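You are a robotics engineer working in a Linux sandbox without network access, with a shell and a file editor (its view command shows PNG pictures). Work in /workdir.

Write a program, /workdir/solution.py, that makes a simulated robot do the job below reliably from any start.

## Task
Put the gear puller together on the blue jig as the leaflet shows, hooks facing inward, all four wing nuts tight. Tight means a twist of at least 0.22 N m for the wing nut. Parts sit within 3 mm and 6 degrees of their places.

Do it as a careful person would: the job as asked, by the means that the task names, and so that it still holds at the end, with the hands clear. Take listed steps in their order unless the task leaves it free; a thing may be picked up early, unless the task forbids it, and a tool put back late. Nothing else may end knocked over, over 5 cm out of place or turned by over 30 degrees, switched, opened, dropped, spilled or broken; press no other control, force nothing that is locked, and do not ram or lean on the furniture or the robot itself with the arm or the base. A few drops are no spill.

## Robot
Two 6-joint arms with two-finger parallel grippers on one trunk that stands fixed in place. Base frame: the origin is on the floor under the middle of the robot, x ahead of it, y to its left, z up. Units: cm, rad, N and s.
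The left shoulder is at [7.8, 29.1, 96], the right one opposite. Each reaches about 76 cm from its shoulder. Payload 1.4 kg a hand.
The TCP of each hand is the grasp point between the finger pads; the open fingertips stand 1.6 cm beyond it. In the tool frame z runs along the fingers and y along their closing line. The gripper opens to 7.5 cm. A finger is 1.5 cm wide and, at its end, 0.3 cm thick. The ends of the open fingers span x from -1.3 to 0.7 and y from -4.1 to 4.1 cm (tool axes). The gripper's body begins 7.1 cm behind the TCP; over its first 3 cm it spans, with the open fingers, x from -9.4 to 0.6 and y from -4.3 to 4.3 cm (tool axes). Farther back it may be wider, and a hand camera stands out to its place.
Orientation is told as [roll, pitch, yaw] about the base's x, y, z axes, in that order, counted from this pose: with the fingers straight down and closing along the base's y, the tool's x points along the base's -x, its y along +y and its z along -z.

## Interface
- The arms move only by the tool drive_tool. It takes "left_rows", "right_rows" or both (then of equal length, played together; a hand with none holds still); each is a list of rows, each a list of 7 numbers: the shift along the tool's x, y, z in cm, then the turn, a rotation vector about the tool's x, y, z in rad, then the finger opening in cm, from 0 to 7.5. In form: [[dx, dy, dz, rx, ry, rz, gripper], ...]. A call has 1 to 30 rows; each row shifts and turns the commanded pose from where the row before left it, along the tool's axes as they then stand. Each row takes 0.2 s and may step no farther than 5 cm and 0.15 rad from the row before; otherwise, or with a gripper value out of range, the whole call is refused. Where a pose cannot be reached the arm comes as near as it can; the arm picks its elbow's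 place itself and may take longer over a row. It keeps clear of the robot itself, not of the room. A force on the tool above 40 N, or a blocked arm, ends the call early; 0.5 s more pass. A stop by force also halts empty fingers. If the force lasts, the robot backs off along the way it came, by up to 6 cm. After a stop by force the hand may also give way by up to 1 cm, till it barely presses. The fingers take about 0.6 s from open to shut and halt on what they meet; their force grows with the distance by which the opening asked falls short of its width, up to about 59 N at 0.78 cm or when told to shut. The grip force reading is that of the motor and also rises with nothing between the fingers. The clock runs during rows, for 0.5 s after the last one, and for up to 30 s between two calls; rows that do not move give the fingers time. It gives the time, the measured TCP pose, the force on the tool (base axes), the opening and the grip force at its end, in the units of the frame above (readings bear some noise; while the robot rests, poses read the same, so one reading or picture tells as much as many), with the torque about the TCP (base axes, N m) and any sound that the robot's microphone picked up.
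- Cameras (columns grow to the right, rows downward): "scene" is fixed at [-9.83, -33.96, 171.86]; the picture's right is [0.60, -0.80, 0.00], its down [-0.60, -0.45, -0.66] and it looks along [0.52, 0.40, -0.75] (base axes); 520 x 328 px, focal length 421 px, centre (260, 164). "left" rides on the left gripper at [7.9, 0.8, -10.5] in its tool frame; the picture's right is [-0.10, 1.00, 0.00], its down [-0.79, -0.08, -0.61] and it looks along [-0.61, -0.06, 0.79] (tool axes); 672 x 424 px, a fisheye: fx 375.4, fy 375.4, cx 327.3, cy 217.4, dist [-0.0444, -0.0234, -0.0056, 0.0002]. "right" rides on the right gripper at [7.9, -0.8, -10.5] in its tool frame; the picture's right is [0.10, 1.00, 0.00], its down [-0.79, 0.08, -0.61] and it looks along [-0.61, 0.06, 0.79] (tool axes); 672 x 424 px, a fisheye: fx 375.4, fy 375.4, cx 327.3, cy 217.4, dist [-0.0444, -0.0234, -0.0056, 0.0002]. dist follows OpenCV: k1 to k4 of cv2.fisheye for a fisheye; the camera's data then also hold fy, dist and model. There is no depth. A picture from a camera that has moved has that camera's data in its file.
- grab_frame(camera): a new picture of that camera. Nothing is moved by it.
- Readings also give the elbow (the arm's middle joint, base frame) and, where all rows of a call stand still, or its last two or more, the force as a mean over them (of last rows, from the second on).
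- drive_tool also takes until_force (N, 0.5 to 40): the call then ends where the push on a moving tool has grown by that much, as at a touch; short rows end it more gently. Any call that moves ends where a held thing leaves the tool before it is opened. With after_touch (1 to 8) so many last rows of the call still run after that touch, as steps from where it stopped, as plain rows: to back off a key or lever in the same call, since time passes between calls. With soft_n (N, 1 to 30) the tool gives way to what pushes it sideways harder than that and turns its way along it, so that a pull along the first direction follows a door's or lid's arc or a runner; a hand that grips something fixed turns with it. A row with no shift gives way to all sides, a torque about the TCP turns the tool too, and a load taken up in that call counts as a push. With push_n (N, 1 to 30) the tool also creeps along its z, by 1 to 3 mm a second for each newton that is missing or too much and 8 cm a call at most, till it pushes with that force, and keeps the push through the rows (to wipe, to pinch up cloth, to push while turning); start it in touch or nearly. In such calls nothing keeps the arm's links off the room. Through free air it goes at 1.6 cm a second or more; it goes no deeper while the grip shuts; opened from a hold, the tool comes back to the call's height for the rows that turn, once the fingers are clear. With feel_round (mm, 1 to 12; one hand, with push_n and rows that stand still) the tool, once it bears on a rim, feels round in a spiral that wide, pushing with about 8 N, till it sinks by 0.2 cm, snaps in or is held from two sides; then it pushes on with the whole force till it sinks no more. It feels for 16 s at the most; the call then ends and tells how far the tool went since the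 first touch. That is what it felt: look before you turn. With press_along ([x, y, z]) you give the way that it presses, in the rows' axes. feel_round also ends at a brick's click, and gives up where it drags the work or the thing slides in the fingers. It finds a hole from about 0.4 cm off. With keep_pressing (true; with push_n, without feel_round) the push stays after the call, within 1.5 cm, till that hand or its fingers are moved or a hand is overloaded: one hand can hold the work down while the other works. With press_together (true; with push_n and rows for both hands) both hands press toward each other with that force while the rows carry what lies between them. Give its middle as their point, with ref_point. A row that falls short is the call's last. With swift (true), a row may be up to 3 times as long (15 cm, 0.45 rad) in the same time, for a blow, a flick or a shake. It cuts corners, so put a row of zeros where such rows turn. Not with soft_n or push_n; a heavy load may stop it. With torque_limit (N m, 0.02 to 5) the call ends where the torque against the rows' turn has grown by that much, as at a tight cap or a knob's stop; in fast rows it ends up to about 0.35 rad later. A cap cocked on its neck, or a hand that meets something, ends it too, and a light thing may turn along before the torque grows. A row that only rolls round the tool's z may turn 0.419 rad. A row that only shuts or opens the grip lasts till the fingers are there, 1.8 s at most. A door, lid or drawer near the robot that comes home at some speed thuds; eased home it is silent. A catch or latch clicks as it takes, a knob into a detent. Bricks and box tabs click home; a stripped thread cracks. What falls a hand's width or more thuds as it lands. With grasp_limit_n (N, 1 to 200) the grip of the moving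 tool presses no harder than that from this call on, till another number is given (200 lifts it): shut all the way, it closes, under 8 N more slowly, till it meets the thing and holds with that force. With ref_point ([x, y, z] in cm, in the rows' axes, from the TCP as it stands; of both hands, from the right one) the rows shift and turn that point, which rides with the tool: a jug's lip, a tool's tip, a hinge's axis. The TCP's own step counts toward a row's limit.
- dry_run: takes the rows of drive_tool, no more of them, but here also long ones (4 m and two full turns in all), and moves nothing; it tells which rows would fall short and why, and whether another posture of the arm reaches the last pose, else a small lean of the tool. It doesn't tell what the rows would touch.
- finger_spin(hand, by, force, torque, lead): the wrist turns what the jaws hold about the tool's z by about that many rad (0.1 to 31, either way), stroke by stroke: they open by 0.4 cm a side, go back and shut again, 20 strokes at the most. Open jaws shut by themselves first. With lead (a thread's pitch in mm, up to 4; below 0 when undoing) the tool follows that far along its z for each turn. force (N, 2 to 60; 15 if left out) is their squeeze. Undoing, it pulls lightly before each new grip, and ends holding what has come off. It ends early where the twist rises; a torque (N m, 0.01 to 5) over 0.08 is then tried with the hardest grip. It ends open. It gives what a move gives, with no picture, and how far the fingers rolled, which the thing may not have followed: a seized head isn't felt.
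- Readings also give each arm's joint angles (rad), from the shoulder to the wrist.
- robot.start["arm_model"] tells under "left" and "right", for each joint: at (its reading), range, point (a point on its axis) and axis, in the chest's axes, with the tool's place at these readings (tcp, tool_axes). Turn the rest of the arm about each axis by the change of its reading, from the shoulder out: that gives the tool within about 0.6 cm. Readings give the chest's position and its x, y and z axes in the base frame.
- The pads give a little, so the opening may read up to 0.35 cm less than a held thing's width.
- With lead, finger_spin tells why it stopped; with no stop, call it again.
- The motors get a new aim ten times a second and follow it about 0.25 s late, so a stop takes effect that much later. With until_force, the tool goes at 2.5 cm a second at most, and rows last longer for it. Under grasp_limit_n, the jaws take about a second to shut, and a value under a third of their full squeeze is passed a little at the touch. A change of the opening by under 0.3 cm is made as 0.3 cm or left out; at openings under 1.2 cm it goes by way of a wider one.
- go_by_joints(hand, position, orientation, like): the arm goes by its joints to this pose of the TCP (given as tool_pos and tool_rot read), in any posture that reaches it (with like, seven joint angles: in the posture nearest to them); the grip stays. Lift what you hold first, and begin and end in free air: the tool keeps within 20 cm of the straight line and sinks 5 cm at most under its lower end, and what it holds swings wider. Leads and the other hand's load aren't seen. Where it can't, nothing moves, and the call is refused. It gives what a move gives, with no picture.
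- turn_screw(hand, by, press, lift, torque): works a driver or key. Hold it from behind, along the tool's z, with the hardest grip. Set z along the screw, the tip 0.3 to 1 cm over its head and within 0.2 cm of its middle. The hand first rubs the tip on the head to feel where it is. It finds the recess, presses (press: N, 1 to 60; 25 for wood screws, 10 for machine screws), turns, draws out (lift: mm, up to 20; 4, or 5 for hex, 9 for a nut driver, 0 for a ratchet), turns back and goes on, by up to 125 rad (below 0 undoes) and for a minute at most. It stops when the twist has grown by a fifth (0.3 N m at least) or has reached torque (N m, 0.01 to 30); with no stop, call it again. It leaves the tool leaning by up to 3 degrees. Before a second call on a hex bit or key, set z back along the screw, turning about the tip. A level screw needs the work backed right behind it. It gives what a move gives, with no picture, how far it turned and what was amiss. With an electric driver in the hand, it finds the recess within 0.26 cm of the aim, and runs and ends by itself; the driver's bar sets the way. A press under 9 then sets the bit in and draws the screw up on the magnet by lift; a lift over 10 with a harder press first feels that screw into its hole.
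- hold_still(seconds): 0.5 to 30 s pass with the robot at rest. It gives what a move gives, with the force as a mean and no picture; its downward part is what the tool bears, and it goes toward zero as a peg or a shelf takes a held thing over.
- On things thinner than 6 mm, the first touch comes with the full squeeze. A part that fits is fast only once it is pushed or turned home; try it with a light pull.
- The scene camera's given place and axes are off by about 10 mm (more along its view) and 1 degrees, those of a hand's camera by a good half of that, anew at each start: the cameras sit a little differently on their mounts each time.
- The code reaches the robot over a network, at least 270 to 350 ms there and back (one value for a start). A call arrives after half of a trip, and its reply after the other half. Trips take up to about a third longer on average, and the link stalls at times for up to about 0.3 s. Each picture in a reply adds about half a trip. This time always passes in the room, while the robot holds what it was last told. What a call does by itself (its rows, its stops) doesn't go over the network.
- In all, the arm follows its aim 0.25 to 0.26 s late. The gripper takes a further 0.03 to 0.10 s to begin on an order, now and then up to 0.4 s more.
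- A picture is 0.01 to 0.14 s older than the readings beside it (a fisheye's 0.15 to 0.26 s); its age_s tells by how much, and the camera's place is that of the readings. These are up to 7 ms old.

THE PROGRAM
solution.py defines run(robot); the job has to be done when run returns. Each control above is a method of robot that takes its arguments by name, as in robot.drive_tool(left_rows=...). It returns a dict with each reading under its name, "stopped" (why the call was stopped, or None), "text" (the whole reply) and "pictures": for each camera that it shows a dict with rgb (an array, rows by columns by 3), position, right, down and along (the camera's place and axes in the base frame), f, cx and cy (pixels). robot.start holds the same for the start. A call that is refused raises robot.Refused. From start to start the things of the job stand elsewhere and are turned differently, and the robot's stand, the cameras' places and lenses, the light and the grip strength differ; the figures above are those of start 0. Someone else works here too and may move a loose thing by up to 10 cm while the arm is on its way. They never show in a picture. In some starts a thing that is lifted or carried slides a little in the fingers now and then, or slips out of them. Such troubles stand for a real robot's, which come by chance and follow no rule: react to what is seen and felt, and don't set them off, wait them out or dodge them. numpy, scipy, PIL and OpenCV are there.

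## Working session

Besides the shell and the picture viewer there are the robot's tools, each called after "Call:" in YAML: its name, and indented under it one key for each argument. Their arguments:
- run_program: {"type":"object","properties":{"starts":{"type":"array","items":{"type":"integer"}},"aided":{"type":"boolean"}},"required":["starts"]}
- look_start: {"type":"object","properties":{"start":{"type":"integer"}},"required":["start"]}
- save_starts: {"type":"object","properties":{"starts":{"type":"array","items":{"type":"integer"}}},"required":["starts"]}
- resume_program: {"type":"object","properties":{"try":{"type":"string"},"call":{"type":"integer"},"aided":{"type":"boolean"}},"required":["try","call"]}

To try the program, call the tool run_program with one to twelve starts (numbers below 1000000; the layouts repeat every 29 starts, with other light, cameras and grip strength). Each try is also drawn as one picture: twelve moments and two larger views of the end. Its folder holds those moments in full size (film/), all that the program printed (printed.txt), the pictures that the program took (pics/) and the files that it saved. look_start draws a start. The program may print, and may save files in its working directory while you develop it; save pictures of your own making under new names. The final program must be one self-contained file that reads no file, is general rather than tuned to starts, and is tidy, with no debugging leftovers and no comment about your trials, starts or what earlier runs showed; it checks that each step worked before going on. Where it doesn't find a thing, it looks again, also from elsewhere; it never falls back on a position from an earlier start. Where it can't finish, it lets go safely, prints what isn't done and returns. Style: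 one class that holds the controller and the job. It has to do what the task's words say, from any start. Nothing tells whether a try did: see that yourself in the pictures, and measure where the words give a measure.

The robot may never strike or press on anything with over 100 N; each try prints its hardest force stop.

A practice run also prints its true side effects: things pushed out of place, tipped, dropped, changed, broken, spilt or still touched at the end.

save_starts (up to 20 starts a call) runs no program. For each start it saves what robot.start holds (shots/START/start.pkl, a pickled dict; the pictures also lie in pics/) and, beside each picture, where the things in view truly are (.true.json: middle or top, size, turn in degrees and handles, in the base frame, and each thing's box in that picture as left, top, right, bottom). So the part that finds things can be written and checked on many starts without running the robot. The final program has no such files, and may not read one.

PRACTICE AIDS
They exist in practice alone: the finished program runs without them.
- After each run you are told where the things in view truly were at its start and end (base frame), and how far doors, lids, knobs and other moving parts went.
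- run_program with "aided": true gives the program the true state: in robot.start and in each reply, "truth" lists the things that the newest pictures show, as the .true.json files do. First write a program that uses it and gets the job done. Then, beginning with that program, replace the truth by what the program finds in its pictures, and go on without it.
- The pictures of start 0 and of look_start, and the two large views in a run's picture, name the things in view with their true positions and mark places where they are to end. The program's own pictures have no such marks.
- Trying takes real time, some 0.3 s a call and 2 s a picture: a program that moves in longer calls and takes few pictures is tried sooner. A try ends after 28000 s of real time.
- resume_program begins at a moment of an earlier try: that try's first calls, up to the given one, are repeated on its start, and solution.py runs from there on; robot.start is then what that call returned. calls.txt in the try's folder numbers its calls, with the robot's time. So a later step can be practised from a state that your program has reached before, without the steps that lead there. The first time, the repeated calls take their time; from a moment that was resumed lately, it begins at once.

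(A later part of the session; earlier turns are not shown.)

```bash
cd /workdir; cat src/a_geom.py src/b_shapes.py
```

```text
"""Assembles the gear puller on its jig.  Lengths are in cm, angles in rad."""
from contextlib import suppress
from functools import cache, reduce
from itertools import compress, product, takewhile
from types import SimpleNamespace

import cv2
import numpy as np
from scipy import ndimage
from scipy.spatial import cKDTree
from scipy.spatial.transform import Rotation

X, Y, Z = np.eye(3)


class Item(SimpleNamespace):
    """A plain record."""
    __eq__, __ne__, __hash__ = object.__eq__, object.__ne__, object.__hash__


# ---------------------------------------------------------------- frames

def turn(vector):
    """Rotation matrix of a rotation vector."""
    return cv2.Rodrigues(np.asarray(vector, float))[0]


def rotvec(matrix):
    return Rotation.from_matrix(matrix).as_rotvec()


def frame(place=(0, 0, 0), axes=np.eye(3)):
    pose = np.eye(4)
    pose[:3, :3], pose[:3, 3] = axes, place
    return pose


def level(x, y, z, yaw=0.0):
    return frame((x, y, z), turn(Z * yaw))


def inverse(pose):
    return frame(-pose[:3, :3].T @ pose[:3, 3], pose[:3, :3].T)


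def carry(pose, points):
    """Points given in a frame, in the axes that the frame is given in; for many frames, the points of each."""
    if pose.ndim > 2:
        return points @ np.swapaxes(pose[..., :3, :3], -1, -2) + pose[..., None, :3, 3]
    return np.asarray(points, float) @ pose[:3, :3].T + pose[:3, 3]


def nudge(step):
    return frame(step[:3], turn(step[3:]))


def gap(start, end):
    """Shift and turn that lead from one pose to another, in the first one's axes."""
    relative = inverse(start) @ end
    return np.r_[relative[:3, 3], rotvec(relative[:3, :3])]


def heading(pose):
    return np.arctan2(pose[1, 0], pose[0, 0])


def wrap(angle, period=2 * np.pi):
    return (angle + period / 2) % period - period / 2


def unit(vectors):
    return vectors / (np.linalg.norm(vectors, axis=-1, keepdims=True) + 1e-12)


# ---------------------------------------------------------------- solids

def ring(radius, x=0.0, y=0.0, corners=28, start=0.0):
    angles = start + np.arange(corners) * 2 * np.pi / corners
    return np.c_[x + radius * np.cos(angles), y + radius * np.sin(angles)]


def hexagon(across_flats, x=0.0, y=0.0):
    """A hexagon with two of its flats facing along x."""
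    return ring(across_flats / np.sqrt(3), x, y, 6, np.pi / 6)


def rounded(length, width, radius=0.0, x=0.0, y=0.0):
    """A rectangle with round corners."""
    points = []
    for k, (sx, sy) in enumerate([(1, 1), (-1, 1), (-1, -1), (1, -1)]):
        for a in (k + np.linspace(0, 1, 7 if radius else 1)) * np.pi / 2:
            point = (x + sx * (length / 2 - radius) + radius * np.cos(a),
                     y + sy * (width / 2 - radius) + radius * np.sin(a))
            if not points or np.hypot(*np.subtract(point, points[-1])) > 1e-6:
                points.append(point)
    return np.array(points[:-1] if np.allclose(points[0], points[-1]) else points)


def prism(outline, low, high, holes=(), pose=np.eye(4), step=0.2, foot=True, top=True, taper=1.0):
    """An extruded outline: points along its edges, each with the two faces that meet there."""
    edges = []
    corners = carry(pose, np.vstack([np.c_[outline, np.full(len(outline), low)], np.c_[outline * taper, np.full(len(outline), high)]]))
    for loop, outward, scale in [(outline, 1, taper)] + [(hole, -1, 1.0) for hole in holes]:
        under = np.c_[loop, np.full(len(loop), low)]
        over = np.c_[np.multiply(loop, scale), np.full(len(loop), high)]
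        along, rising = np.roll(under, -1, 0) - under, over - under
        walls = unit(np.cross(along, rising)) * np.sign(np.cross(under, along)[:, 2].sum()) * outward
        for corner, side, up, wall, before in zip(under, along, rising, walls, np.roll(walls, 1, 0)):
            edges.append((corner + up, side * scale, wall, Z, top))
            edges.append((corner, side, wall, -Z, foot))
            edges.append((corner, up, wall, before, wall @ before < 0.75))
    rows = []
    for start, side, one, other, sharp in edges:
        length = np.linalg.norm(side)
        count = max(1, round(length / step))
        for t in (np.arange(count) + 0.5) / count:
            rows.append(np.r_[carry(pose, start + t * side), pose[:3, :3] @ side / length,
                              pose[:3, :3] @ one, pose[:3, :3] @ other, sharp, length / count])
    outline = np.multiply(outline, min(taper, 1))
    corner, far = outline.min(0), outline.max(0)
    inside = np.zeros(np.ceil((far - corner)[::-1] * 25).astype(int) + 1, np.uint8)
    cv2.fillPoly(inside, [np.round((np.asarray(loop) - corner) * 25).astype(np.int32) for loop in [outline, *holes]], 1)
    inside = cv2.erode(inside, np.ones((3, 3), np.uint8), borderValue=0)
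    cells = (np.argwhere(inside[::7, ::7])[:, ::-1] * 7 / 25 + corner)[:400 if inside.size < 60000 else 0]
    faces = carry(pose, np.c_[np.tile(cells, (2, 1)), np.repeat([low, high], len(cells))])
    return Item(edges=np.array(rows), faces=faces, corners=corners, into=inverse(pose), inside=inside.astype(bool),
                low=np.r_[corner, low + 0.03], high=np.r_[far, high - 0.03])


def placed(part, pose):
    """A prism that is moved to a pose."""
    ways = (part.edges[:, 3:12].reshape(-1, 3) @ pose[:3, :3].T).reshape(-1, 9)
    return Item(**dict(vars(part), edges=np.c_[carry(pose, part.edges[:, :3]), ways, part.edges[:, 12:]], faces=carry(pose, part.faces),
                       corners=carry(pose, part.corners), into=part.into @ inverse(pose)))


def thin(points, spacing):
    return points[np.unique(np.floor(points / spacing + 0.37), axis=0, return_index=True)[1]]


def solid(*prisms):
    edges = np.vstack([part.edges for part in prisms])
    balls = [(*part.corners.mean(0), np.linalg.norm(part.corners - part.corners.mean(0), axis=1).max()) for part in prisms]
    return Item(prisms=prisms, balls=np.array(balls), points=edges[:, :3], along=edges[:, 3:6], one=edges[:, 6:9], other=edges[:, 9:12],
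                sharp=edges[:, 12] > 0, length=edges[:, 13], radius=np.linalg.norm(edges[:, :3], axis=1).max(),
                cloud=thin(np.vstack([edges[:, :3], *[part.faces for part in prisms]]), 0.15))


def hidden(points, eye, things):
    """Which points lie behind or inside one of the things, given as (solid, pose)."""
    covered = np.zeros(len(points), bool)
    if not len(points):
        return covered
    middle = points.mean(0)
    sight, size = unit(eye - middle), np.linalg.norm(points - middle, axis=1).max()
    for shape, pose in things:
        apart = np.linalg.norm(np.cross(carry(pose, shape.balls[:, :3]) - middle, sight), axis=1)
        back = inverse(pose)
        for part in compress(shape.prisms, apart < shape.balls[:, 3] + size):
            into = part.into @ back
            start = carry(into, points)
            way = carry(into, eye) - start
            way[np.abs(way) < 1e-9] = 1e-9
            a, b = (part.low - start) / way, (part.high - start) / way
            enter, leave = np.maximum(np.minimum(a, b).max(1), 0), np.minimum(np.maximum(a, b).min(1), 1)
            k = np.flatnonzero((enter < leave) & ~covered)
            if len(k):
                t = enter[k, None] + (leave - enter)[k, None] * np.linspace(0.02, 0.98, 8)
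                cell = np.round((start[k, None, :2] + t[..., None] * way[k, None, :2] - part.low[:2]) * 25).astype(int)
                covered[k] = part.inside[cell[..., 1], cell[..., 0]].any(1)
    return covered


# ---------------------------------------------------------------- pictures

def project(lens, points):
    """Pixels of points given in the camera's axes."""
    x, y, z = np.moveaxis(points, -1, 0)
    r = np.hypot(x, y) + 1e-9
    angle = np.minimum(np.arctan2(r, z), 1.35)
    scale = lens.f * angle * np.polyval([*lens.dist[::-1], 1], angle ** 2) / r
    return np.stack([lens.cx + scale * x, lens.cy + scale * y], -1)


def rays(lens, pixels):
    """Unit directions, in the camera's axes, of pixels."""
    flat = (np.asarray(pixels, float) - (lens.cx, lens.cy)) / lens.f
    r = np.linalg.norm(flat, axis=-1, keepdims=True) + 1e-9
    angles = np.linspace(0, 1.35, 400)
    angle = np.interp(r, angles * np.polyval(np.r_[lens.dist[::-1], 1], angles ** 2), angles)
    return np.concatenate([flat / r * np.sin(angle), np.cos(angle)], -1)


def pixels_of(view, points):
    return project(view.lens, carry(inverse(view.pose), points))


def ground(view, pixels, height):
    """Where the rays of pixels meet a level plane."""
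    way = rays(view.lens, pixels) @ view.pose[:3, :3].T
    return view.pose[:3, 3] + way * ((height - view.pose[2, 3]) / np.minimum(way[..., 2:], -1e-3))


def sample(image, pixels, mode=cv2.INTER_LINEAR):
    """Values of an image at any array of pixels; zero outside it."""
    flat = pixels.reshape(-1, 2).astype(np.float32)
    padded = np.zeros((-(-max(len(flat), 1) // 1024) * 1024, 2), np.float32)
    padded[:len(flat)] = flat
    values = cv2.remap(image, padded.reshape(-1, 1024, 2), None, mode)
    return values.reshape(-1, *image.shape[2:])[:len(flat)].reshape(pixels.shape[:-1] + image.shape[2:])


def colours(view):
    return cv2.GaussianBlur(view.rgb.astype(np.float32), (0, 0), 0.7) * view.white


def make_view(picture, pose):
    """A picture with its lens, its pose and the layers that edges are sought in."""
    lens = Item(f=picture['f'], cx=picture['cx'], cy=picture['cy'], dist=np.array(picture['dist']))
    view = Item(lens=lens, pose=pose, rgb=picture['rgb'], white=np.float32(1))
    red, green, blue = np.moveaxis(colours(view), -1, 0)
    grey = (red + green + blue) / 3
    layers = np.dstack([grey, cv2.GaussianBlur(red - blue, (0, 0), 0.6), cv2.GaussianBlur(green - (red + blue) / 2, (0, 0), 0.6)])
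    view.layers, view.usable = np.int16(32 * layers), np.zeros(grey.shape, np.uint8)
    view.usable[4:-4, 4:-4] = 1
    rows, columns = np.indices(grey.shape)
    view.usable[np.hypot(columns - lens.cx, rows - lens.cy) > 0.93 * lens.f] = 0
    return view


def outline(view, shape, pose, others=()):
    """Which of a shape's edge points show in a view."""
    eye = view.pose[:3, 3]
    sight = carry(inverse(pose), eye) - shape.points
    one, other = np.sum(sight * shape.one, 1) > 0, np.sum(sight * shape.other, 1) > 0
    k = np.flatnonzero((one != other) | (one & shape.sharp))
    k = k[sample(view.usable, pixels_of(view, carry(pose, shape.points[k])), cv2.INTER_NEAREST) > 0]
    return k[~hidden(carry(pose, shape.points[k]), eye, [(shape, pose), *others])]


def paint(mask, view, corners, value, border=0):
    """Paints the picture of a convex body, widened by a border of pixels."""
    corners = np.vstack([corners, (corners[:, None] + corners[::len(corners) // 9 + 1]).reshape(-1, 3) / 2])
    hull = cv2.convexHull(np.round(pixels_of(view, corners)).astype(np.int32))
    cv2.fillPoly(mask, [hull], value)
    cv2.polylines(mask, [hull], True, value, 2 * border + 1)


def across(view, points, along):
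    """Pixels of edge points, the normals there, and how many pixels a cm of edge covers."""
    at = pixels_of(view, points)
    tangent = (pixels_of(view, points + 0.01 * along) - at) * 100
    scale = np.linalg.norm(tangent, axis=-1)
    return at, np.stack([tangent[..., 1], -tangent[..., 0]], -1) / (scale[..., None] + 1e-9), scale


def contrast(view, at, normals, offsets):
    """Edge strength, from 0 to 1, at offsets along the normals."""
    places = at[..., None, :] + normals[..., None, :] * offsets[:, None]
    ahead, behind = (sample(view.layers, places + side * normals[..., None, :]) / np.float32(32) for side in (0.8, -0.8))
    change = np.linalg.norm(ahead - behind, axis=-1)
    return change / (change + 5 + 0.05 * (ahead[..., 0] + behind[..., 0])), change


def edge_offsets(view, points, along, reach):
    """Seeks the picture's edge across each edge point: pixels, normals, pixels per cm, offsets and strengths."""
    at, normals, scale = across(view, points, along)
    offsets = np.arange(-reach - 0.5, reach + 0.6, 0.5)
    strength, change = contrast(view, at, normals, offsets)
    peaks = (change[:, 1:-1] >= change[:, :-2]) & (change[:, 1:-1] > change[:, 2:])
    merit = peaks * strength[:, 1:-1] * np.exp(-0.5 * (offsets[1:-1] / reach) ** 2)
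    k, best = np.arange(len(at)), merit.argmax(1) + 1
    before, top, after = change[k, best - 1], change[k, best], change[k, best + 1]
    found = offsets[best] + 0.25 * np.clip((before - after) / np.minimum(before - 2 * top + after, -1e-6), -1, 1)
    return at, normals, scale, found, (merit.max(1) > 0) * strength[k, best]


def settle(views, shape, pose, pivot, spread, others=(), reaches=(6, 4, 3, 2.5, 2.5)):
    """Moves a shape about a pivot frame till its edges lie on those of the pictures.

    spread tells how far the start may be off along and about the pivot's axes.  Gives the pose,
    how uncertain it is, and the share of the edges that the pictures confirm.
    """
    spread, offset, moved = np.maximum(spread, 1e-6), inverse(pivot) @ pose, pivot
    steps = [np.eye(4)] + [nudge(step) for step in np.eye(6) * 1e-3]
    for number, reach in enumerate(reaches):
        if number % 2 == 0:
            visible = [(view, k) for view in views if len(k := outline(view, shape, moved @ offset, others)) >= 8]
        if not visible:
            return Item(pose=pose, match=0.0)
        columns = []
        for view, k in visible:
            points = np.array([carry(moved @ step @ offset, shape.points[k]) for step in steps])
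            at, normals, scale, found, strength = edge_offsets(view, points[0], shape.along[k] @ (moved @ offset)[:3, :3].T, reach)
            slope = np.sum((pixels_of(view, points[1:]) - at) * normals, 2).T * 1e3 * spread
            columns.append((slope, found, strength, shape.length[k] * scale))
        slope, found, strength, span = map(np.concatenate, zip(*columns))
        prior, step = gap(pivot, moved) / spread, np.zeros(6)
        for width in (reach, 0.5 * reach, 0.3 * reach):
            weight = strength ** 2 * np.minimum(span, 6) / 4 / (1 + ((found - slope @ step) / width) ** 2) ** 2 / len(visible) ** 0.5
            normal = (slope.T * weight) @ slope + np.eye(6)
            step = np.linalg.solve(normal, (slope.T * weight) @ found - prior)
        moved = moved @ nudge(step * spread)
    confirmed = np.clip(strength * 2.5 - 0.4, 0, 1) * np.exp(-0.5 * (found - slope @ step) ** 2)
    return Item(pose=moved @ offset, match=float(confirmed @ span / span.sum()), doubt=np.linalg.inv(normal) * np.outer(spread, spread))


def slide(view, shape, pose, reach, others=(), count=1):
    """The shifts of a shape across the line of sight, up to reach pixels, that suit the picture best."""
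    k = outline(view, shape, pose, others)
    if len(k) < 8:
        return []
    k = k[np.unique(np.linspace(0, len(k) - 1, 220).astype(int))]
    points = carry(pose, shape.points[k])
    at, normals, scale = across(view, points, shape.along[k] @ pose[:3, :3].T)
    span = np.minimum(shape.length[k] * scale, 6)
< truncated lines 317-364 >
...+ weight * value, count + weight
    return (total / count).astype(np.float32)


def floor_plan(views, height, test):
    """The mean verdict of a colour test on each cell of a level plane."""
    verdicts = (np.dstack([test(colours(view)), view.usable]).astype(np.float32) for view in views)
    return gather(views, verdicts, np.dstack([CELLS, np.broadcast_to(height, CELLS.shape[:2])]))


def inside(pose, size, places=CELLS):
    """Which places lie over or under a level rectangle."""
    return np.all(np.abs((places[..., :2] - pose[:2, 3]) @ pose[:2, :2]) < np.divide(size, 2), -1)


def best_patch(verdict, size, height):
    """The level pose of the rectangle whose verdict stands out most from that around it, and by how much."""
    options, cells = [], np.moveaxis(np.mgrid[-60:61, -60:61], 0, -1) * CELL
    for yaw in np.radians(range(-24, 25, 2)):
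        core, wider = (inside(level(0, 0, 0, yaw), np.add(size, more), cells) for more in (0, 4))
        kernel = core / core.sum() - 0.5 * (wider & ~core) / (wider & ~core).sum()
        score = cv2.filter2D(verdict.astype(np.float32), -1, kernel, borderType=cv2.BORDER_CONSTANT)
        top = np.unravel_index(score.argmax(), score.shape)
        options.append((level(*CELLS[top], height, yaw), score[top] - 0.02 * abs(yaw)))
    return max(options, key=lambda option: option[1])


def best_line(verdict):
    """A level pose on the line, running about along y, over which a verdict adds up to most."""
    options = []
    for yaw in np.radians(np.arange(-12, 12.1, 0.5)):
        sums = np.bincount(np.round(CELLS @ (np.cos(yaw), np.sin(yaw)) / CELL + 100).astype(int).ravel(), verdict.ravel())
        sums = ndimage.gaussian_filter1d(sums, 1)
        options.append((level(0, 0, 0, yaw) @ frame(X * (sums.argmax() - 100) * CELL), sums.max()))
    return max(options, key=lambda option: option[1])[0]


def tint(rgb):
    """About -0.4 on wood, 0 on steel, 0.7 on the jig's blue and below -1 on the yoke's red."""
    return np.log(rgb + 2) @ np.float32([-1.4, 1, 0.4])


def brightness(rgb):
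    return np.log(rgb.mean(-1) + 2)


def paleness(rgb):
    """Higher on the boards' light, yellow wood than on the table."""
    return np.log(rgb + 2) @ np.float32([-0.35, 1.1, -0.6])


def yellowness(rgb):
    """Higher on brass than on wood."""
    return np.log(rgb + 2) @ np.float32([0, 1, -1])


def usual(measure, plain):
    """The median of a measure over the plain pixels round each pixel."""
    middle = np.median(measure[plain]) if plain.any() else measure.mean()
    return middle + cv2.medianBlur(np.uint8(np.clip(128.5 + 160 * (measure - middle) * plain, 0, 255)), 51) / 160 - 0.8


def jig_colour(rgb):
    return np.interp(tint(rgb), (-0.2, -0.1, 0.3, 0.4), (-0.6, 0, 0, 1)) - 0.4 * (rgb.min(-1) > 170)


# ---------------------------------------------------------------- the things of the job

TABLE, BOARD, PLATE = 74.0, 74.9, 75.0
PITCH = 0.15
OVER_WINGS = 3.1        # by how much the fingers rise to pass over a nut's wings
TIGHT = 0.3             # the twist, in N m, from which a nut counts as tight with a margin
NOTCH = np.pi / 12      # the step in which a nut's turns are planned
DETOUR = 3.0            # what it costs to put a part down on the way, in the units that plans are weighed in
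JIG_SIZE, BOARD_SIZE = (21.17, 28.95), (31, 24)
POCKETS = [(7.8, 0.12), (4.0, 6.0), (-4.0, 6.0), (-7.8, 0.12)]
ALONG_Y = frame(axes=turn(-X * np.pi / 2))
UPRIGHT = frame(axes=turn(X * np.pi / 2))
STANDING = np.eye(3)
FLIP = frame(axes=turn(Y * np.pi))


def bulk(part):
    """A prism that only hides things."""
    part.edges = part.edges[:0]
    return part


def jig_shape():
    """The jig, from the middle of its plate's top: y runs from the hooks' end to the yoke's."""
    parts = [prism(rounded(*JIG_SIZE, 0.8), -0.9, 0, step=0.6)]
    for x, y in POCKETS:
        parts += [prism(ring(1.405, x, y), 0, 1.17, [hexagon(1.74, x, y)], step=0.25), bulk(prism(ring(1.2, x, y), 0, 0.55))]
    for side in (1, -1):
        parts.append(prism(rounded(3.98, 1.6, 0, 8 * side, -10), 0, 1.76, step=0.3))
        for k in (1, -1):
            parts.append(prism(ring(0.29, 8 * side + 1.4 * k, -10, 10), 1.76, 2.53))
            parts.append(prism(ring(0.41, 9.39 * side, 13.3 * k, 12), 0, 0.1, foot=False))
    parts.append(bulk(prism(rounded(8.6, 1.6, 0, 0, -12.6), -0.1, 0)))
    return solid(*parts, *[prism(rounded(1.99, 1.19, 0, 0, y), 0, 1.65, step=0.3) for y in (10, -4)])


def board_shape(strips, height):
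    return solid(prism(rounded(*BOARD_SIZE), -0.9, 0, step=0.6),
                 *[prism(rounded(length, width, 0, x, y), 0, height, step=0.3) for length, width, x, y in strips])


BOARDS = {'rack': board_shape([(0.88, 22, x, 0) for x in (7.2, 11.6, -6.2)], 0.78),
          'board': board_shape([(1.7, 1.7, 4, 4.5), (1.7, 1.7, 12.8, 4.4), (1.7, 1.7, 8.4, -5.5)], 1.3)}
SLOTS = [(kind, level(x, y, 0.78)) for kind, x in (('link', 9.4), ('washer', -6.2)) for y in (8.7, 2.9, -2.9, -8.7)]


def bolt_shape():
    return solid(prism(hexagon(1.69), 0, 0.6, step=0.15), prism(ring(0.5, corners=20), 0.6, 2.62, step=0.15),
                 prism(ring(0.5, corners=20), 2.62, 3.97, foot=False, step=0.15))


def nut_shape():
    wing = np.array([(0.95, 0.05), (2.12, 1.3), (2.15, 1.88), (1.9, 2.16), (1.52, 2.09), (0.77, 1.04)])
    return solid(prism(ring(0.94), 0, 1.0, [ring(0.53, corners=20)], step=0.15),
                 *[prism(wing * (side, 1), -0.175, 0.175, pose=UPRIGHT, step=0.15) for side in (1, -1)])


def jaw_shape():
    """A jaw from the middle of its hole: the shank runs along -y and the hook points along -x."""
    edge = [(-2.5, -12.9), (-2.56, -12.55), (-1.05, -12.45), (-0.71, -11.9), (-0.7, -3.15), (-1.3, 0.05), (-0.32, 3.47),
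            (-0.08, 3.8), (0.22, 3.9), (0.63, 3.83), (0.97, 3.48), (1.29, 0.05), (1.06, -3.1), (1.05, -12.4), (0.63, -13.29),
            (-0.25, -13.59)]
    return solid(prism(np.array(edge), -0.58, 0.58, [ring(0.545)], step=0.25))


def yoke_shape():
    """The yoke from between its holes: the spindle's tip points along -y."""
    angles = np.linspace(-1.42, 1.42, 12)
    ear = np.vstack([(1.5, -1.58), np.c_[4 + 1.195 * np.cos(angles), 1.195 * np.sin(angles)], (1.5, 1.58)])
    return solid(*[prism(ear * (side, 1), -0.55, 0.55, [ring(0.535, 4 * side)]) for side in (1, -1)],
                 prism(ring(1.695), -1.82, 1.82, pose=ALONG_Y, taper=0.875),
                 prism(ring(0.655, corners=16), -11.95, 5.25, pose=ALONG_Y, step=0.3),
                 prism(ring(0.0655, corners=16), -12.85, -11.95, pose=ALONG_Y, taper=10),
                 prism(hexagon(1.61), 5.25, 6.95, pose=ALONG_Y))


def spins(count):
    return [level(0, 0, 0, 2 * np.pi * k / count) for k in range(count)]


def pinches(centres, yaws, width, leans=(0,)):
    """Places to grip: a frame whose y is the closing line, the width there and how ill it suits."""
    return [Item(pose=level(*centre, np.radians(yaw)) @ frame(axes=turn(X * np.radians(lean))), width=width, cost=cost + abs(lean) / 8)
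            for *centre, cost in centres for yaw in yaws for lean in leans]


# Of each kind of part: its shape, the ways that it rests, how far it may lean at rest, from what lean it falls upright,
# the turns that leave it alike, its mass in kg, its centre of mass, and where it is gripped and how far the fingers reach below that.
KINDS = {
    'bolt': Item(shape=bolt_shape(), count=4, rests=[STANDING, turn(Y * 1.69)], sway=0.1, topple=0.37, alike=spins(6),
                 mass=0.033, middle=(0, 0, 1.6), depths=(0.95, 0.48),
                 pinches=pinches([(0, 0, 2.5, 0), (0, 0, 3.2, 0.5)], range(0, 360, 15), 1.0) + pinches([(0, 0, 2, -8)], (90, 270), 4.1, (83, -83))),
    'link': Item(shape=solid(prism(rounded(9.4, 2.4, 1.2), 0, 0.5, [ring(0.53, 3.5), ring(0.53, -3.5)])),
                 count=4, rests=[STANDING], sway=0.08, topple=0, alike=spins(2), mass=0.08, middle=(0, 0, 0.25), depths=(0.45, 0.21),
                 pinches=pinches([(0, 0, 0.25, 0), (0.7, 0, 0.25, 0.6), (-0.7, 0, 0.25, 0.6)], (0, 180), 2.4)),
    'washer': Item(shape=solid(prism(ring(1.1), 0, 0.22, [ring(0.56)], step=0.15)),
                   count=4, rests=[STANDING], sway=0.1, topple=0, alike=spins(24), mass=0.005, middle=(0, 0, 0.1), depths=(0.5, 0.28, 0.08),
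                   pinches=pinches([(0, 0, 0.11, 0)], range(0, 360, 15), 2.2)),
    'nut': Item(shape=nut_shape(), count=4, rests=[STANDING, turn(X * 2.13)], sway=0.2, topple=0.77, alike=spins(2),
                mass=0.03, middle=(0, 0, 0.75), depths=(0.5, 0.3),
                pinches=pinches([(0, 0, 0.65, 0)], (0, 180), 1.88) + pinches([(0, 0, 0.65, 0.5)], (20, 160, 200, 340), 1.88)
                + pinches([(0, 0, 0.65, 1.5)], (40, 140, 220, 320), 1.88) + pinches([(0, 0, 1.6, 2.5)], (90, 270), 4.28)
                + pinches([(1.7, 0, 1.7, 8), (-1.7, 0, 1.7, 8)], (0, 180), 0.35)),
    'jaw': Item(shape=jaw_shape(), count=2, rests=[STANDING, FLIP[:3, :3]], sway=0.1, topple=0, alike=spins(1),
                mass=0.28, middle=(0, -4.8, 0), depths=(0.46, 0.28, 0.15),
                pinches=pinches([(0.17, y, 0, 0.4 * abs(y + 4.6)) for y in (-4.6, -3.7, -5.6, -6.6, -7.6)], (90, 270), 1.75)
                + pinches([(0, 0.05, 0, 9)], (90, 270), 2.59) + pinches([(0.16, 2, 0, 12)], (84, 264), 1.95)
                + pinches([(0.17, -4.6, 0, 7)], (90, 270), 1.94, (11, -11)) + pinches([(-1.85, -12.85, 0, 15)], (-6.6, 173.4), 0.85)),
    'yoke': Item(shape=yoke_shape(), count=1, rests=[STANDING], sway=0.3, topple=0, alike=[np.eye(4), FLIP],
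                 mass=0.5, middle=(0, -1.2, 0), depths=(0.95, 0.55, 0.3),
                 pinches=pinches([(0, -3.5, 0, 0), (0, -4.5, 0, 1.5), (0, 3.3, 0, 3)], (90, 270), 1.31, range(-40, 41, 8))),
}


def seats():
    """The leaflet's steps in order, far side first: what goes where on the jig, and how far above that it first touches."""
    bars = [(np.add(one, other) / 2, np.arctan2(*np.subtract(one, other)[::-1])) for one, other in (POCKETS[:2], POCKETS[2:])]
    steps = [('bolt', level(x, y, 0.56), 0.61) for x, y in POCKETS]
    steps += [('link', level(*middle, 1.19, yaw), 3.35) for middle, yaw in bars]
    steps += [('yoke', level(0, POCKETS[1][1], 2.3), 2.8)]
    steps += [('jaw', level(*POCKETS[0], 2.31), 2.8), ('jaw', level(*POCKETS[3], 2.31) @ FLIP, 2.8)]
    steps += [('link', level(*middle, 2.9, yaw), 1.65) for middle, yaw in bars]
    steps += [('washer', level(x, y, 3.4), 1.15) for x, y in POCKETS]
    steps += [('nut', level(x, y, 3.62), 0.92) for x, y in POCKETS]
    return [Item(kind=kind, pose=pose, drop=drop, part=None, tight=False) for kind, pose, drop in steps]


# ---------------------------------------------------------------- the hand

TIP, FRONT = 1.55, 0.58
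FINGER = np.array([(-6.4, -10.5, 2.55), (-4.5, -9.7, 2.15), (-3.0, -5.0, 1.65), (-1.0, -2.45, 0.98), (TIP, -0.48, 0.33)])  # z, back, thickness
LENS = np.array([7.9, 0, -10.5])
DOWN = np.diag([-1.0, 1.0, -1.0])


def hand_gap(points, width, opening):
    """How far points, in the tool's axes, lie from the hand while its fingers move between two openings."""
    x, y, z = points[..., 0], np.abs(points[..., 1]), points[..., 2]
    back, thick = np.interp(z, FINGER[:, 0], FINGER[:, 1]), np.interp(z, FINGER[:, 0], FINGER[:, 2])
    slant = np.where((z < -3) & (z > -4.5), 0.3, 0.7)
    fingers = reduce(np.maximum, [x - FRONT, (back - x) * slant, width / 2 - y, (y - opening / 2 - thick) * 0.95, z - TIP, -7 - z])
    body = reduce(np.maximum, [x - 1.0, -10.6 - x, y - np.maximum(5.2, opening / 2 + 2.6), z + 6.3, -11 - z])
    return np.minimum(np.minimum(fingers, body), np.linalg.norm(points - LENS, axis=-1) - 2.3)


def finger_corners(opening, side):
    """The four corners of each cross-section of a finger."""
    return np.array([[(x, side * (opening / 2 + y), z) for x in (FRONT, back) for y in (0, thick)] for z, back, thick in FINGER])


# Points on the hand and wrist: place, the radius to keep clear round it, and how it moves with the opening.
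HAND = np.array([(*corner, 0.3 * (corner[2] < 0), side / 2) for side in (1, -1) for corner in finger_corners(0, side).reshape(-1, 3)]
                + [(*corner, 0.3, 0) for corner in product((1.0, -4.8, -10.6), (-5.2, 0, 5.2), (-6.3, -10.5))]
                + [(*LENS, 2.6, 0), (4, 0, -12, 1.8, 0)] + [(-4.4, 0, z, 4.8, 0) for z in (-13, -17, -21)])


def hand_points(tools, opening):
    return carry(tools, HAND[:, :3] + np.multiply.outer(opening, HAND[:, 4])[..., None] * Y)


@cache
def grips_of(kind):
    """All ways to hold a kind of part: the tool's poses in the part's axes, the widths and the costs."""
    kind, found = KINDS[kind], []
    cloud, zs = thin(kind.shape.cloud, 0.25), np.linspace(-2, TIP, 143)
    pad = np.vstack([np.c_[np.interp(zs, FINGER[:, 0], FINGER[:, 1]), 0 * zs, zs], np.c_[0 * zs + FRONT, 0 * zs, zs],
                     np.linspace((FINGER[-1, 1], 0, TIP), (FRONT, 0, TIP), 40)])
    for rest, pinch, tilt, (rank, depth) in product(kind.rests, kind.pinches, np.radians(range(-45, 56, 5)), enumerate(kind.depths)):
        line, axes = pinch.pose[:3, 1], turn(-Y * tilt) @ DOWN
        if abs(rest[2] @ line) > (0.15 if kind.topple else 0.7):
            continue
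        along = unit(np.cross(line, rest[2]))
        points = pad @ axes.T
        level_there = points[:, 2].min() + depth
        chord = points[points[:, 2] < level_there, 0]
        tool = frame(pinch.pose[:3, 3], np.c_[along, line, np.cross(along, line)]) @ frame((-(chord.min() + chord.max()) / 2, 0, -level_there), axes)
        if hand_gap(carry(inverse(tool), cloud), pinch.width + 0.35, pinch.width + 0.35).min() > -0.02:
            found.append((tool, pinch.width, pinch.cost + 0.8 * rank))
    tools, widths, costs = map(np.array, zip(*found))
    return Item(tools=tools, widths=widths, costs=costs)


def over_ground(kind, axes):
    """Which grips keep the hand above the level ground that a part, turned so, rests on."""
    grips = grips_of(kind)
    tools = frame(-Z * (KINDS[kind].shape.cloud @ axes[2]).min(), axes) @ grips.tools
    return ((hand_points(tools, grips.widths + 1)[..., 2] - HAND[:, 3]).min(1) > 0) & (tools[:, 2, 2] < -0.55)


FINGER_SHAPE = solid(
    prism(np.vstack([FINGER[:, [2, 0]] + (0.04, 0.03), (-0.04, TIP + 0.03), (-0.04, -6.4)]), -0.5, FRONT + 0.04,
          pose=frame(axes=np.array([Y, Z, X]).T)),
    prism(np.vstack([FINGER[:, [1, 0]], (FRONT, TIP), (FRONT, -6.4)]), -0.35, 0.06, pose=UPRIGHT))


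def middle_of(part):
    return carry(part.pose, KINDS[part.kind].middle)


def fingers_in(view):
    return [(FINGER_SHAPE, view.tool @ frame(Y * side * view.opening / 2, np.diag([1, side, 1]))) for side in (1, -1)]


def likeness(kind, pose, other):
    """By how far two poses of a part differ, but for turns that leave it alike."""
    points = KINDS[kind].shape.cloud[::25]
    return min(np.linalg.norm(carry(pose @ alike, points) - carry(other, points), axis=1).max() for alike in KINDS[kind].alike)
```

```bash
cd /workdir; cat src/e_see.py
```

```text
    # ------------------------------------------------------------ finding the things

    def best_views(self, views, point, count):
        """The nearest views that show a point, from different sides."""
        chosen = []
        around = point + np.vstack([np.eye(3), -np.eye(3)]) * 1.2
        shown = [sample(view.usable, pixels_of(view, around), cv2.INTER_NEAREST).mean() for view in views]
        for k in np.argsort([np.linalg.norm(view.pose[:3, 3] - point) + 60 * (1 - part) for view, part in zip(views, shown)]):
            sight = unit(views[k].pose[:3, 3] - point)
            if shown[k] > 0.3 and len(chosen) < count and all(sight @ unit(view.pose[:3, 3] - point) < 0.99 for view in chosen):
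                chosen.append(views[k])
        return chosen

    def chart(self, views):
        """Finds the table's top, the leaflet and the boards."""
        shade = floor_plan(views, TABLE, tint)
        shade = np.clip(shade - np.median(shade[inside(self.jig.pose, (40, 110))]), 0.03, 0.2)
        edge = best_line((np.roll(shade, 2, 0) - np.roll(shade, -2, 0)) * inside(self.jig.pose @ frame(-24 * X), (16, 110)))
        foot = best_patch((np.roll(shade, -3, 0) - np.roll(shade, 3, 0)) * inside(self.jig.pose @ frame(22 * X), (19, 80)) * 6, (2.4, 42), TABLE)[0]
        self.leaflet = foot @ frame(axes=turn(0.3 * Y)) @ frame((4, 0, 13))
        self.boxes = self.stand + [(self.leaflet, np.array([4, 21.2, 15]))]
        self.top = ((CELLS - edge[:2, 3]) @ edge[:2, 0] > 0.5) & inside(self.jig.pose, (68, 119)) & ~inside(foot @ frame(10 * X), (21, 42.6))
        pale = floor_plan(views, BOARD, paleness)
        wood = self.top & ~inside(self.jig.pose, np.add(JIG_SIZE, 1))
        pale = np.clip((pale - np.median(pale[wood])) / 0.06, -0.5, 1.5) * wood
        found = []
        for _ in BOARDS:
            start = best_patch(pale, BOARD_SIZE, BOARD)[0]
            pale[inside(start, BOARD_SIZE)] = 0
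            near = self.best_views(views, start[:3, 3], 5)
            fits = {kind: max((settle(near, shape, start @ spin, start, np.array([0.6, 0.6, 0.1, 0.003, 0.003, 0.03]), (), (9, 7, 5, 4, 3, 2.5))
                               for spin in spins(2)), key=lambda fit: fit.match) for kind, shape in BOARDS.items()}
            found.append(fits)
        found.sort(key=lambda fits: fits['board'].match - fits['rack'].match)
        self.fixtures[1:] = [Item(kind=kind, shape=shape, pose=fits[kind].pose) for (kind, shape), fits in zip(BOARDS.items(), found)]
        self.note('boards', [[round(fit.match, 2) for fit in fits.values()] for fits in found])
        self.heights = np.full(CELLS.shape[:2], TABLE)
        for fixture in self.fixtures:
            size, height = (JIG_SIZE, PLATE) if fixture is self.jig else (BOARD_SIZE, BOARD)
            pose = level(*fixture.pose[:2, 3], height, heading(fixture.pose))
            self.boxes.append((pose @ frame(-Z), np.r_[size, 2] / 2))
            self.heights[inside(pose, size)] = height
            points = carry(pose, fixture.shape.cloud)
            np.maximum.at(self.heights, cell_of(points), points[:, 2])

    def lay(self, part):
        """Corrects the pose of a part that seems to lie a little over, under or aslant the ground."""
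        floor = ndimage.minimum_filter(self.heights, 6)[cell_of(carry(part.pose, part.shape.cloud))]
        up = max((part.pose[:3, :3] @ rest[2] for rest in KINDS[part.kind].rests), key=lambda up: up[2])
        flat = np.ptp(floor) < 0.05 and up[2] > 0.99 and part.kind != 'yoke'
        pose = frame(middle_of(part), turn(np.cross(up, Z) * flat)) @ frame(-middle_of(part)) @ part.pose
        if (rise := np.max(floor - carry(pose, part.shape.cloud)[:, 2])) > -0.3 and (flat or rise > 0):
            part.pose = frame(Z * (rise if flat else min(rise, 0.3))) @ pose

    def strangeness(self, view, test):
        """How surely each pixel shows something that a colour test tells from the wood under it, and how much it counts."""
        shade, cue, light = (cv2.GaussianBlur(measure(colours(view)), (0, 0), 0.6) for measure in (tint, test, brightness))
        pixels = np.moveaxis(np.indices(shade.shape)[::-1], 0, -1)
        low = ground(view, pixels, TABLE)
        high = low + (view.pose[:3, 3] - low) * (PLATE - TABLE) / (view.pose[2, 3] - TABLE)
        plate = inside(self.jig.pose, np.add(JIG_SIZE, -0.5), high)
        wood = self.top[cell_of(low)] & ~inside(self.jig.pose, np.add(JIG_SIZE, 0.6), high) & ~inside(self.jig.pose, np.add(JIG_SIZE, 0.6), low)
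        tops, rims = (np.any([inside(board.pose, np.add(BOARD_SIZE, more), places) for board in self.fixtures[1:] for places in heights], 0)
                      for more, heights in ((-0.8, [high]), (0.8, [low, high])))
        plain = wood & (view.usable > 0) & (shade < -0.15) & (shade > -0.75)
        on_table = (cue - usual(cue, plain & ~rims) - 0.05) / 0.1
        on_board = np.maximum((cue - usual(cue, plain & tops) - 0.08) / 0.1, (usual(light, plain & tops) - light - 0.45) / 0.3 * (test is tint))
        value = np.select([plate, tops, rims], [(0.42 - shade) / 0.2, on_board, np.minimum(on_table, on_board)], on_table)
        verdict = np.dstack([np.clip(np.maximum(value, (-0.8 - shade) / 0.2), 0, 1), view.usable * (plate | wood)]).astype(np.float32)
        paint(verdict, view, carry(self.leaflet, list(product((-4.3, 0), (-21.2, -7, 7, 21.2), (-13, 0, 15)))), (0, 0), 2)
        for thing in [self.jig] + self.parts:
            self.explain(view, verdict, thing)
        return verdict

    def explain(self, view, verdict, thing):
        if thing.pose is not None:
            for part in thing.shape.prisms[thing is self.jig:]:
                paint(verdict, view, carry(thing.pose, part.corners), (0, 0), 2)

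    def guesses(self, kind, seed, views, verdicts):
        """The poses in which a part, resting at a seed point, best fills what is strange there, and how far each may lean."""
        shape, chance, count = KINDS[kind].shape, np.random.default_rng(0), 120
        size = np.ptp(shape.cloud, axis=0).max()
        step, corner = 0.15 + size / 60, np.r_[seed - 0.8 * size - 0.5, TABLE]
        grid = np.moveaxis(np.indices(np.ceil(np.array([1.6 * size + 1, 1.6 * size + 1, 6]) / step).astype(int)), 0, -1)
        volume = gather(views, verdicts, grid * step + corner, 0.15)
        points = thin(shape.cloud, 0.35 + size / 25)
        middle, floor, found = points.mean(0), ndimage.minimum_filter(self.heights, 2), []
        uneven = np.ptp(self.heights[np.linalg.norm(CELLS - seed, axis=-1) < 0.6 * size]) > 0.3
        for rest, sway in product(KINDS[kind].rests, [KINDS[kind].sway] if kind == 'yoke' else [0, KINDS[kind].sway][:1 + uneven]):
            states = np.c_[np.tile(seed, (12, 1)), np.arange(12) * np.pi / 6, np.zeros((12, 2))]
            noise = np.array([0, 0, 0.2, sway, sway * min(1, 6 / size)])
            for shrink in (1, 1, 0.6, 0.4, 0.25, 0.15):
                tried = (states[:, None] + chance.normal(size=(12, count, 5)) * noise * shrink * (np.arange(count) > 0)[:, None]).reshape(-1, 5)
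                axes = Rotation.from_euler('ZYX', tried[:, 2:]).as_matrix() @ rest
                world = (points - middle) @ axes.transpose(0, 2, 1)
                if not noise[0]:
                    tried[:, :2] -= world[np.arange(len(tried)), chance.integers(len(points), size=len(tried)), :2]
                    noise[:2] = 0.25 + size / 25
                world[..., :2] += tried[:, None, :2]
                rise = np.max(floor[cell_of(world)] - world[..., 2], 1)
                world[..., 2] += rise[:, None]
                fill = ndimage.map_coordinates(volume, np.moveaxis((world - corner) / step, -1, 0), order=1).mean(1)
                best = np.arange(12) * count + fill.reshape(12, count).argmax(1)
                states = tried[best]
            poses = []
            for k in best[np.argsort(-fill[best])]:
                pose = frame((*tried[k, :2], rise[k]), axes[k]) @ frame(-middle)
                if len(poses) < 2 and all(likeness(kind, pose, other) > 0.08 * size for other in poses):
                    poses.append(pose)
                    found.append((fill[k], pose, sway))
        least = max(0.75 * max(fill for fill, _, _ in found), 0.4 if size > 6 else 0.3)
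        return [(pose, sway) for fill, pose, sway in found if fill > least]

    def silhouette(self, views, verdicts, shape, pose):
        """The share of a shape's silhouettes that is strange, and that part's mean area less the rest's."""
        strange, whole, shown = 0, 1e-6, 1e-6
        for view, verdict in zip(views, verdicts):
            mask = np.zeros(view.usable.shape, np.uint8)
            for part in shape.prisms:
                paint(mask, view, carry(pose, part.corners), 1)
            value, weight = verdict[cv2.erode(mask, np.ones((2, 2), np.uint8)) > 0].T
            area = (np.linalg.norm(view.pose[:3, 3] - pose[:3, 3]) / view.lens.f) ** 2
            strange, whole, shown = strange + value @ weight * area, whole + weight.sum() * area, shown + weight.sum() / max(len(weight), 1)
        return strange / whole, (strange - 0.5 * (whole - strange)) / shown

    def identify(self, kinds, seed, views, verdicts):
        """The part that best accounts for something strange at a seed point."""
        def some(point, count):
            chosen = self.best_views(views, point, count)
            return chosen, [verdicts[views.index(view)] for view in chosen]

        def rate(kind, pose, sway, turns=None):
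            shape, pivot, lean = KINDS[kind].shape, carry(pose, KINDS[kind].middle), 0.01 + 0.5 * sway
            near, spread = some(pivot, 4), np.array([0.3, 0.3, 0.1 + lean, lean, lean, 0.3])
            if turns is None:
                fit = settle(near[0], shape, pose, frame(pivot), spread, others, (8, 6, 5, 4, 3, 2.5, 2.5) if shape.radius > 5 else (4, 3, 3, 2.5, 2.5))
            else:
                fit = refit(near[0], shape, pose, pivot, spread, others, 7.5, turns / shape.radius)
            share, area = self.silhouette(*near, shape, fit.pose)
            return Item(kind=kind, pose=fit.pose, sway=sway, merit=fit.match * min(share + 0.35, 1),
                        rank=fit.match ** 1.5 * max(area, 0.2) ** 0.5 * (0.85 if sway else 1))

        wide, others = some(np.r_[seed, self.heights[cell_of(seed)] + 1], 7), self.others(views[0], None)
        fits = []
        for kind in kinds if len(wide[0]) > 1 else ():
            rough = [rate(kind, pose, sway) for pose, sway in self.guesses(kind, seed, *wide)]
            best = max(rough, key=lambda fit: fit.rank, default=None)
            fits += [best, rate(kind, best.pose, best.sway, np.arange(-2, 3) * 0.4)] if best and best.merit > 0.15 else []
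        self.note('identify', seed.round(1), ['%s%s t%d m%.2f r%.2f' % (fit.kind, '*' * (fit.sway > 0), np.degrees(np.arccos(fit.pose[2, 2])), fit.merit, fit.rank) for fit in fits])
        return max(fits, key=lambda fit: fit.rank, default=None)

    def missing(self, kind):
        return KINDS[kind].count - sum(part.kind == kind for part in self.parts)

    def find_parts(self, views, least=0.3):
        """Finds the parts that are not yet known: on the rack, then anywhere, the big ones first."""
        def add(found):
            self.parts.append(Item(kind=found.kind, shape=KINDS[found.kind].shape, pose=found.pose, sway=found.sway, grip=None, seat=None,
                                   merit=found.merit))
            for view, verdict in zip(views, verdicts):
                self.explain(view, verdict, self.parts[-1])

        verdicts, used = [], None
        for kind, slot in SLOTS:
            pose = self.fixtures[1].pose @ slot
            if self.missing(kind) and all(np.linalg.norm(part.pose[:3, 3] - pose[:3, 3]) > 1.5 for part in self.parts):
                fit = settle(self.best_views(views, pose[:3, 3], 4), KINDS[kind].shape, pose, pose, np.array([0.2, 0.2, 0.05, 0.01, 0.01, 0.03]),
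                             self.others(views[0], None), (4, 3, 2.5))
                self.note('slot', kind, fit.match)
                if fit.match > 0.45:
                    add(Item(kind=kind, pose=fit.pose, sway=0, merit=fit.match))
        for kinds, area, test in ((['yoke'], 6, tint), (['jaw', 'link'], 9, tint), (['bolt', 'nut'], 0.6, tint), (['washer'], 1, yellowness)):
            if not any(map(self.missing, kinds)):
                continue
            if test is not used:
                verdicts[:], used = [self.strangeness(view, test) for view in views], test
            if kinds == ['yoke']:
                plan = floor_plan(views, TABLE + 2.5, lambda rgb: tint(rgb) < -0.9) * self.top
            else:
                plan = np.max([gather(views, verdicts, np.dstack([CELLS, self.heights + rise]), 0.15) for rise in (0.4, 1.2)], 0)
            plan = cv2.GaussianBlur(plan, (0, 0), area ** 0.5)
            peaks, fits = np.argwhere((plan == ndimage.maximum_filter(plan, 5)) & (plan > 0.25)), []
            for peak in peaks[np.argsort(-plan[tuple(peaks.T)])][:24]:
                seed = CELLS[tuple(peak)]
                if all(np.linalg.norm(carry(fit.pose, KINDS[fit.kind].shape.cloud)[:, :2] - seed, axis=1).min() > 0.9 for fit in fits):
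                    fit = self.identify([kind for kind in kinds if self.missing(kind)], seed, views, verdicts)
                    fits += [fit] if fit and fit.merit > least else []
            for fit in sorted(fits, key=lambda fit: -fit.merit):
                middle = middle_of(fit)
                if self.missing(fit.kind) and all(np.linalg.norm((carry(part.pose, part.shape.cloud) - middle) * (1, 1, 0.3), axis=1).min() > 0.7 for part in self.parts):
                    add(fit)
```

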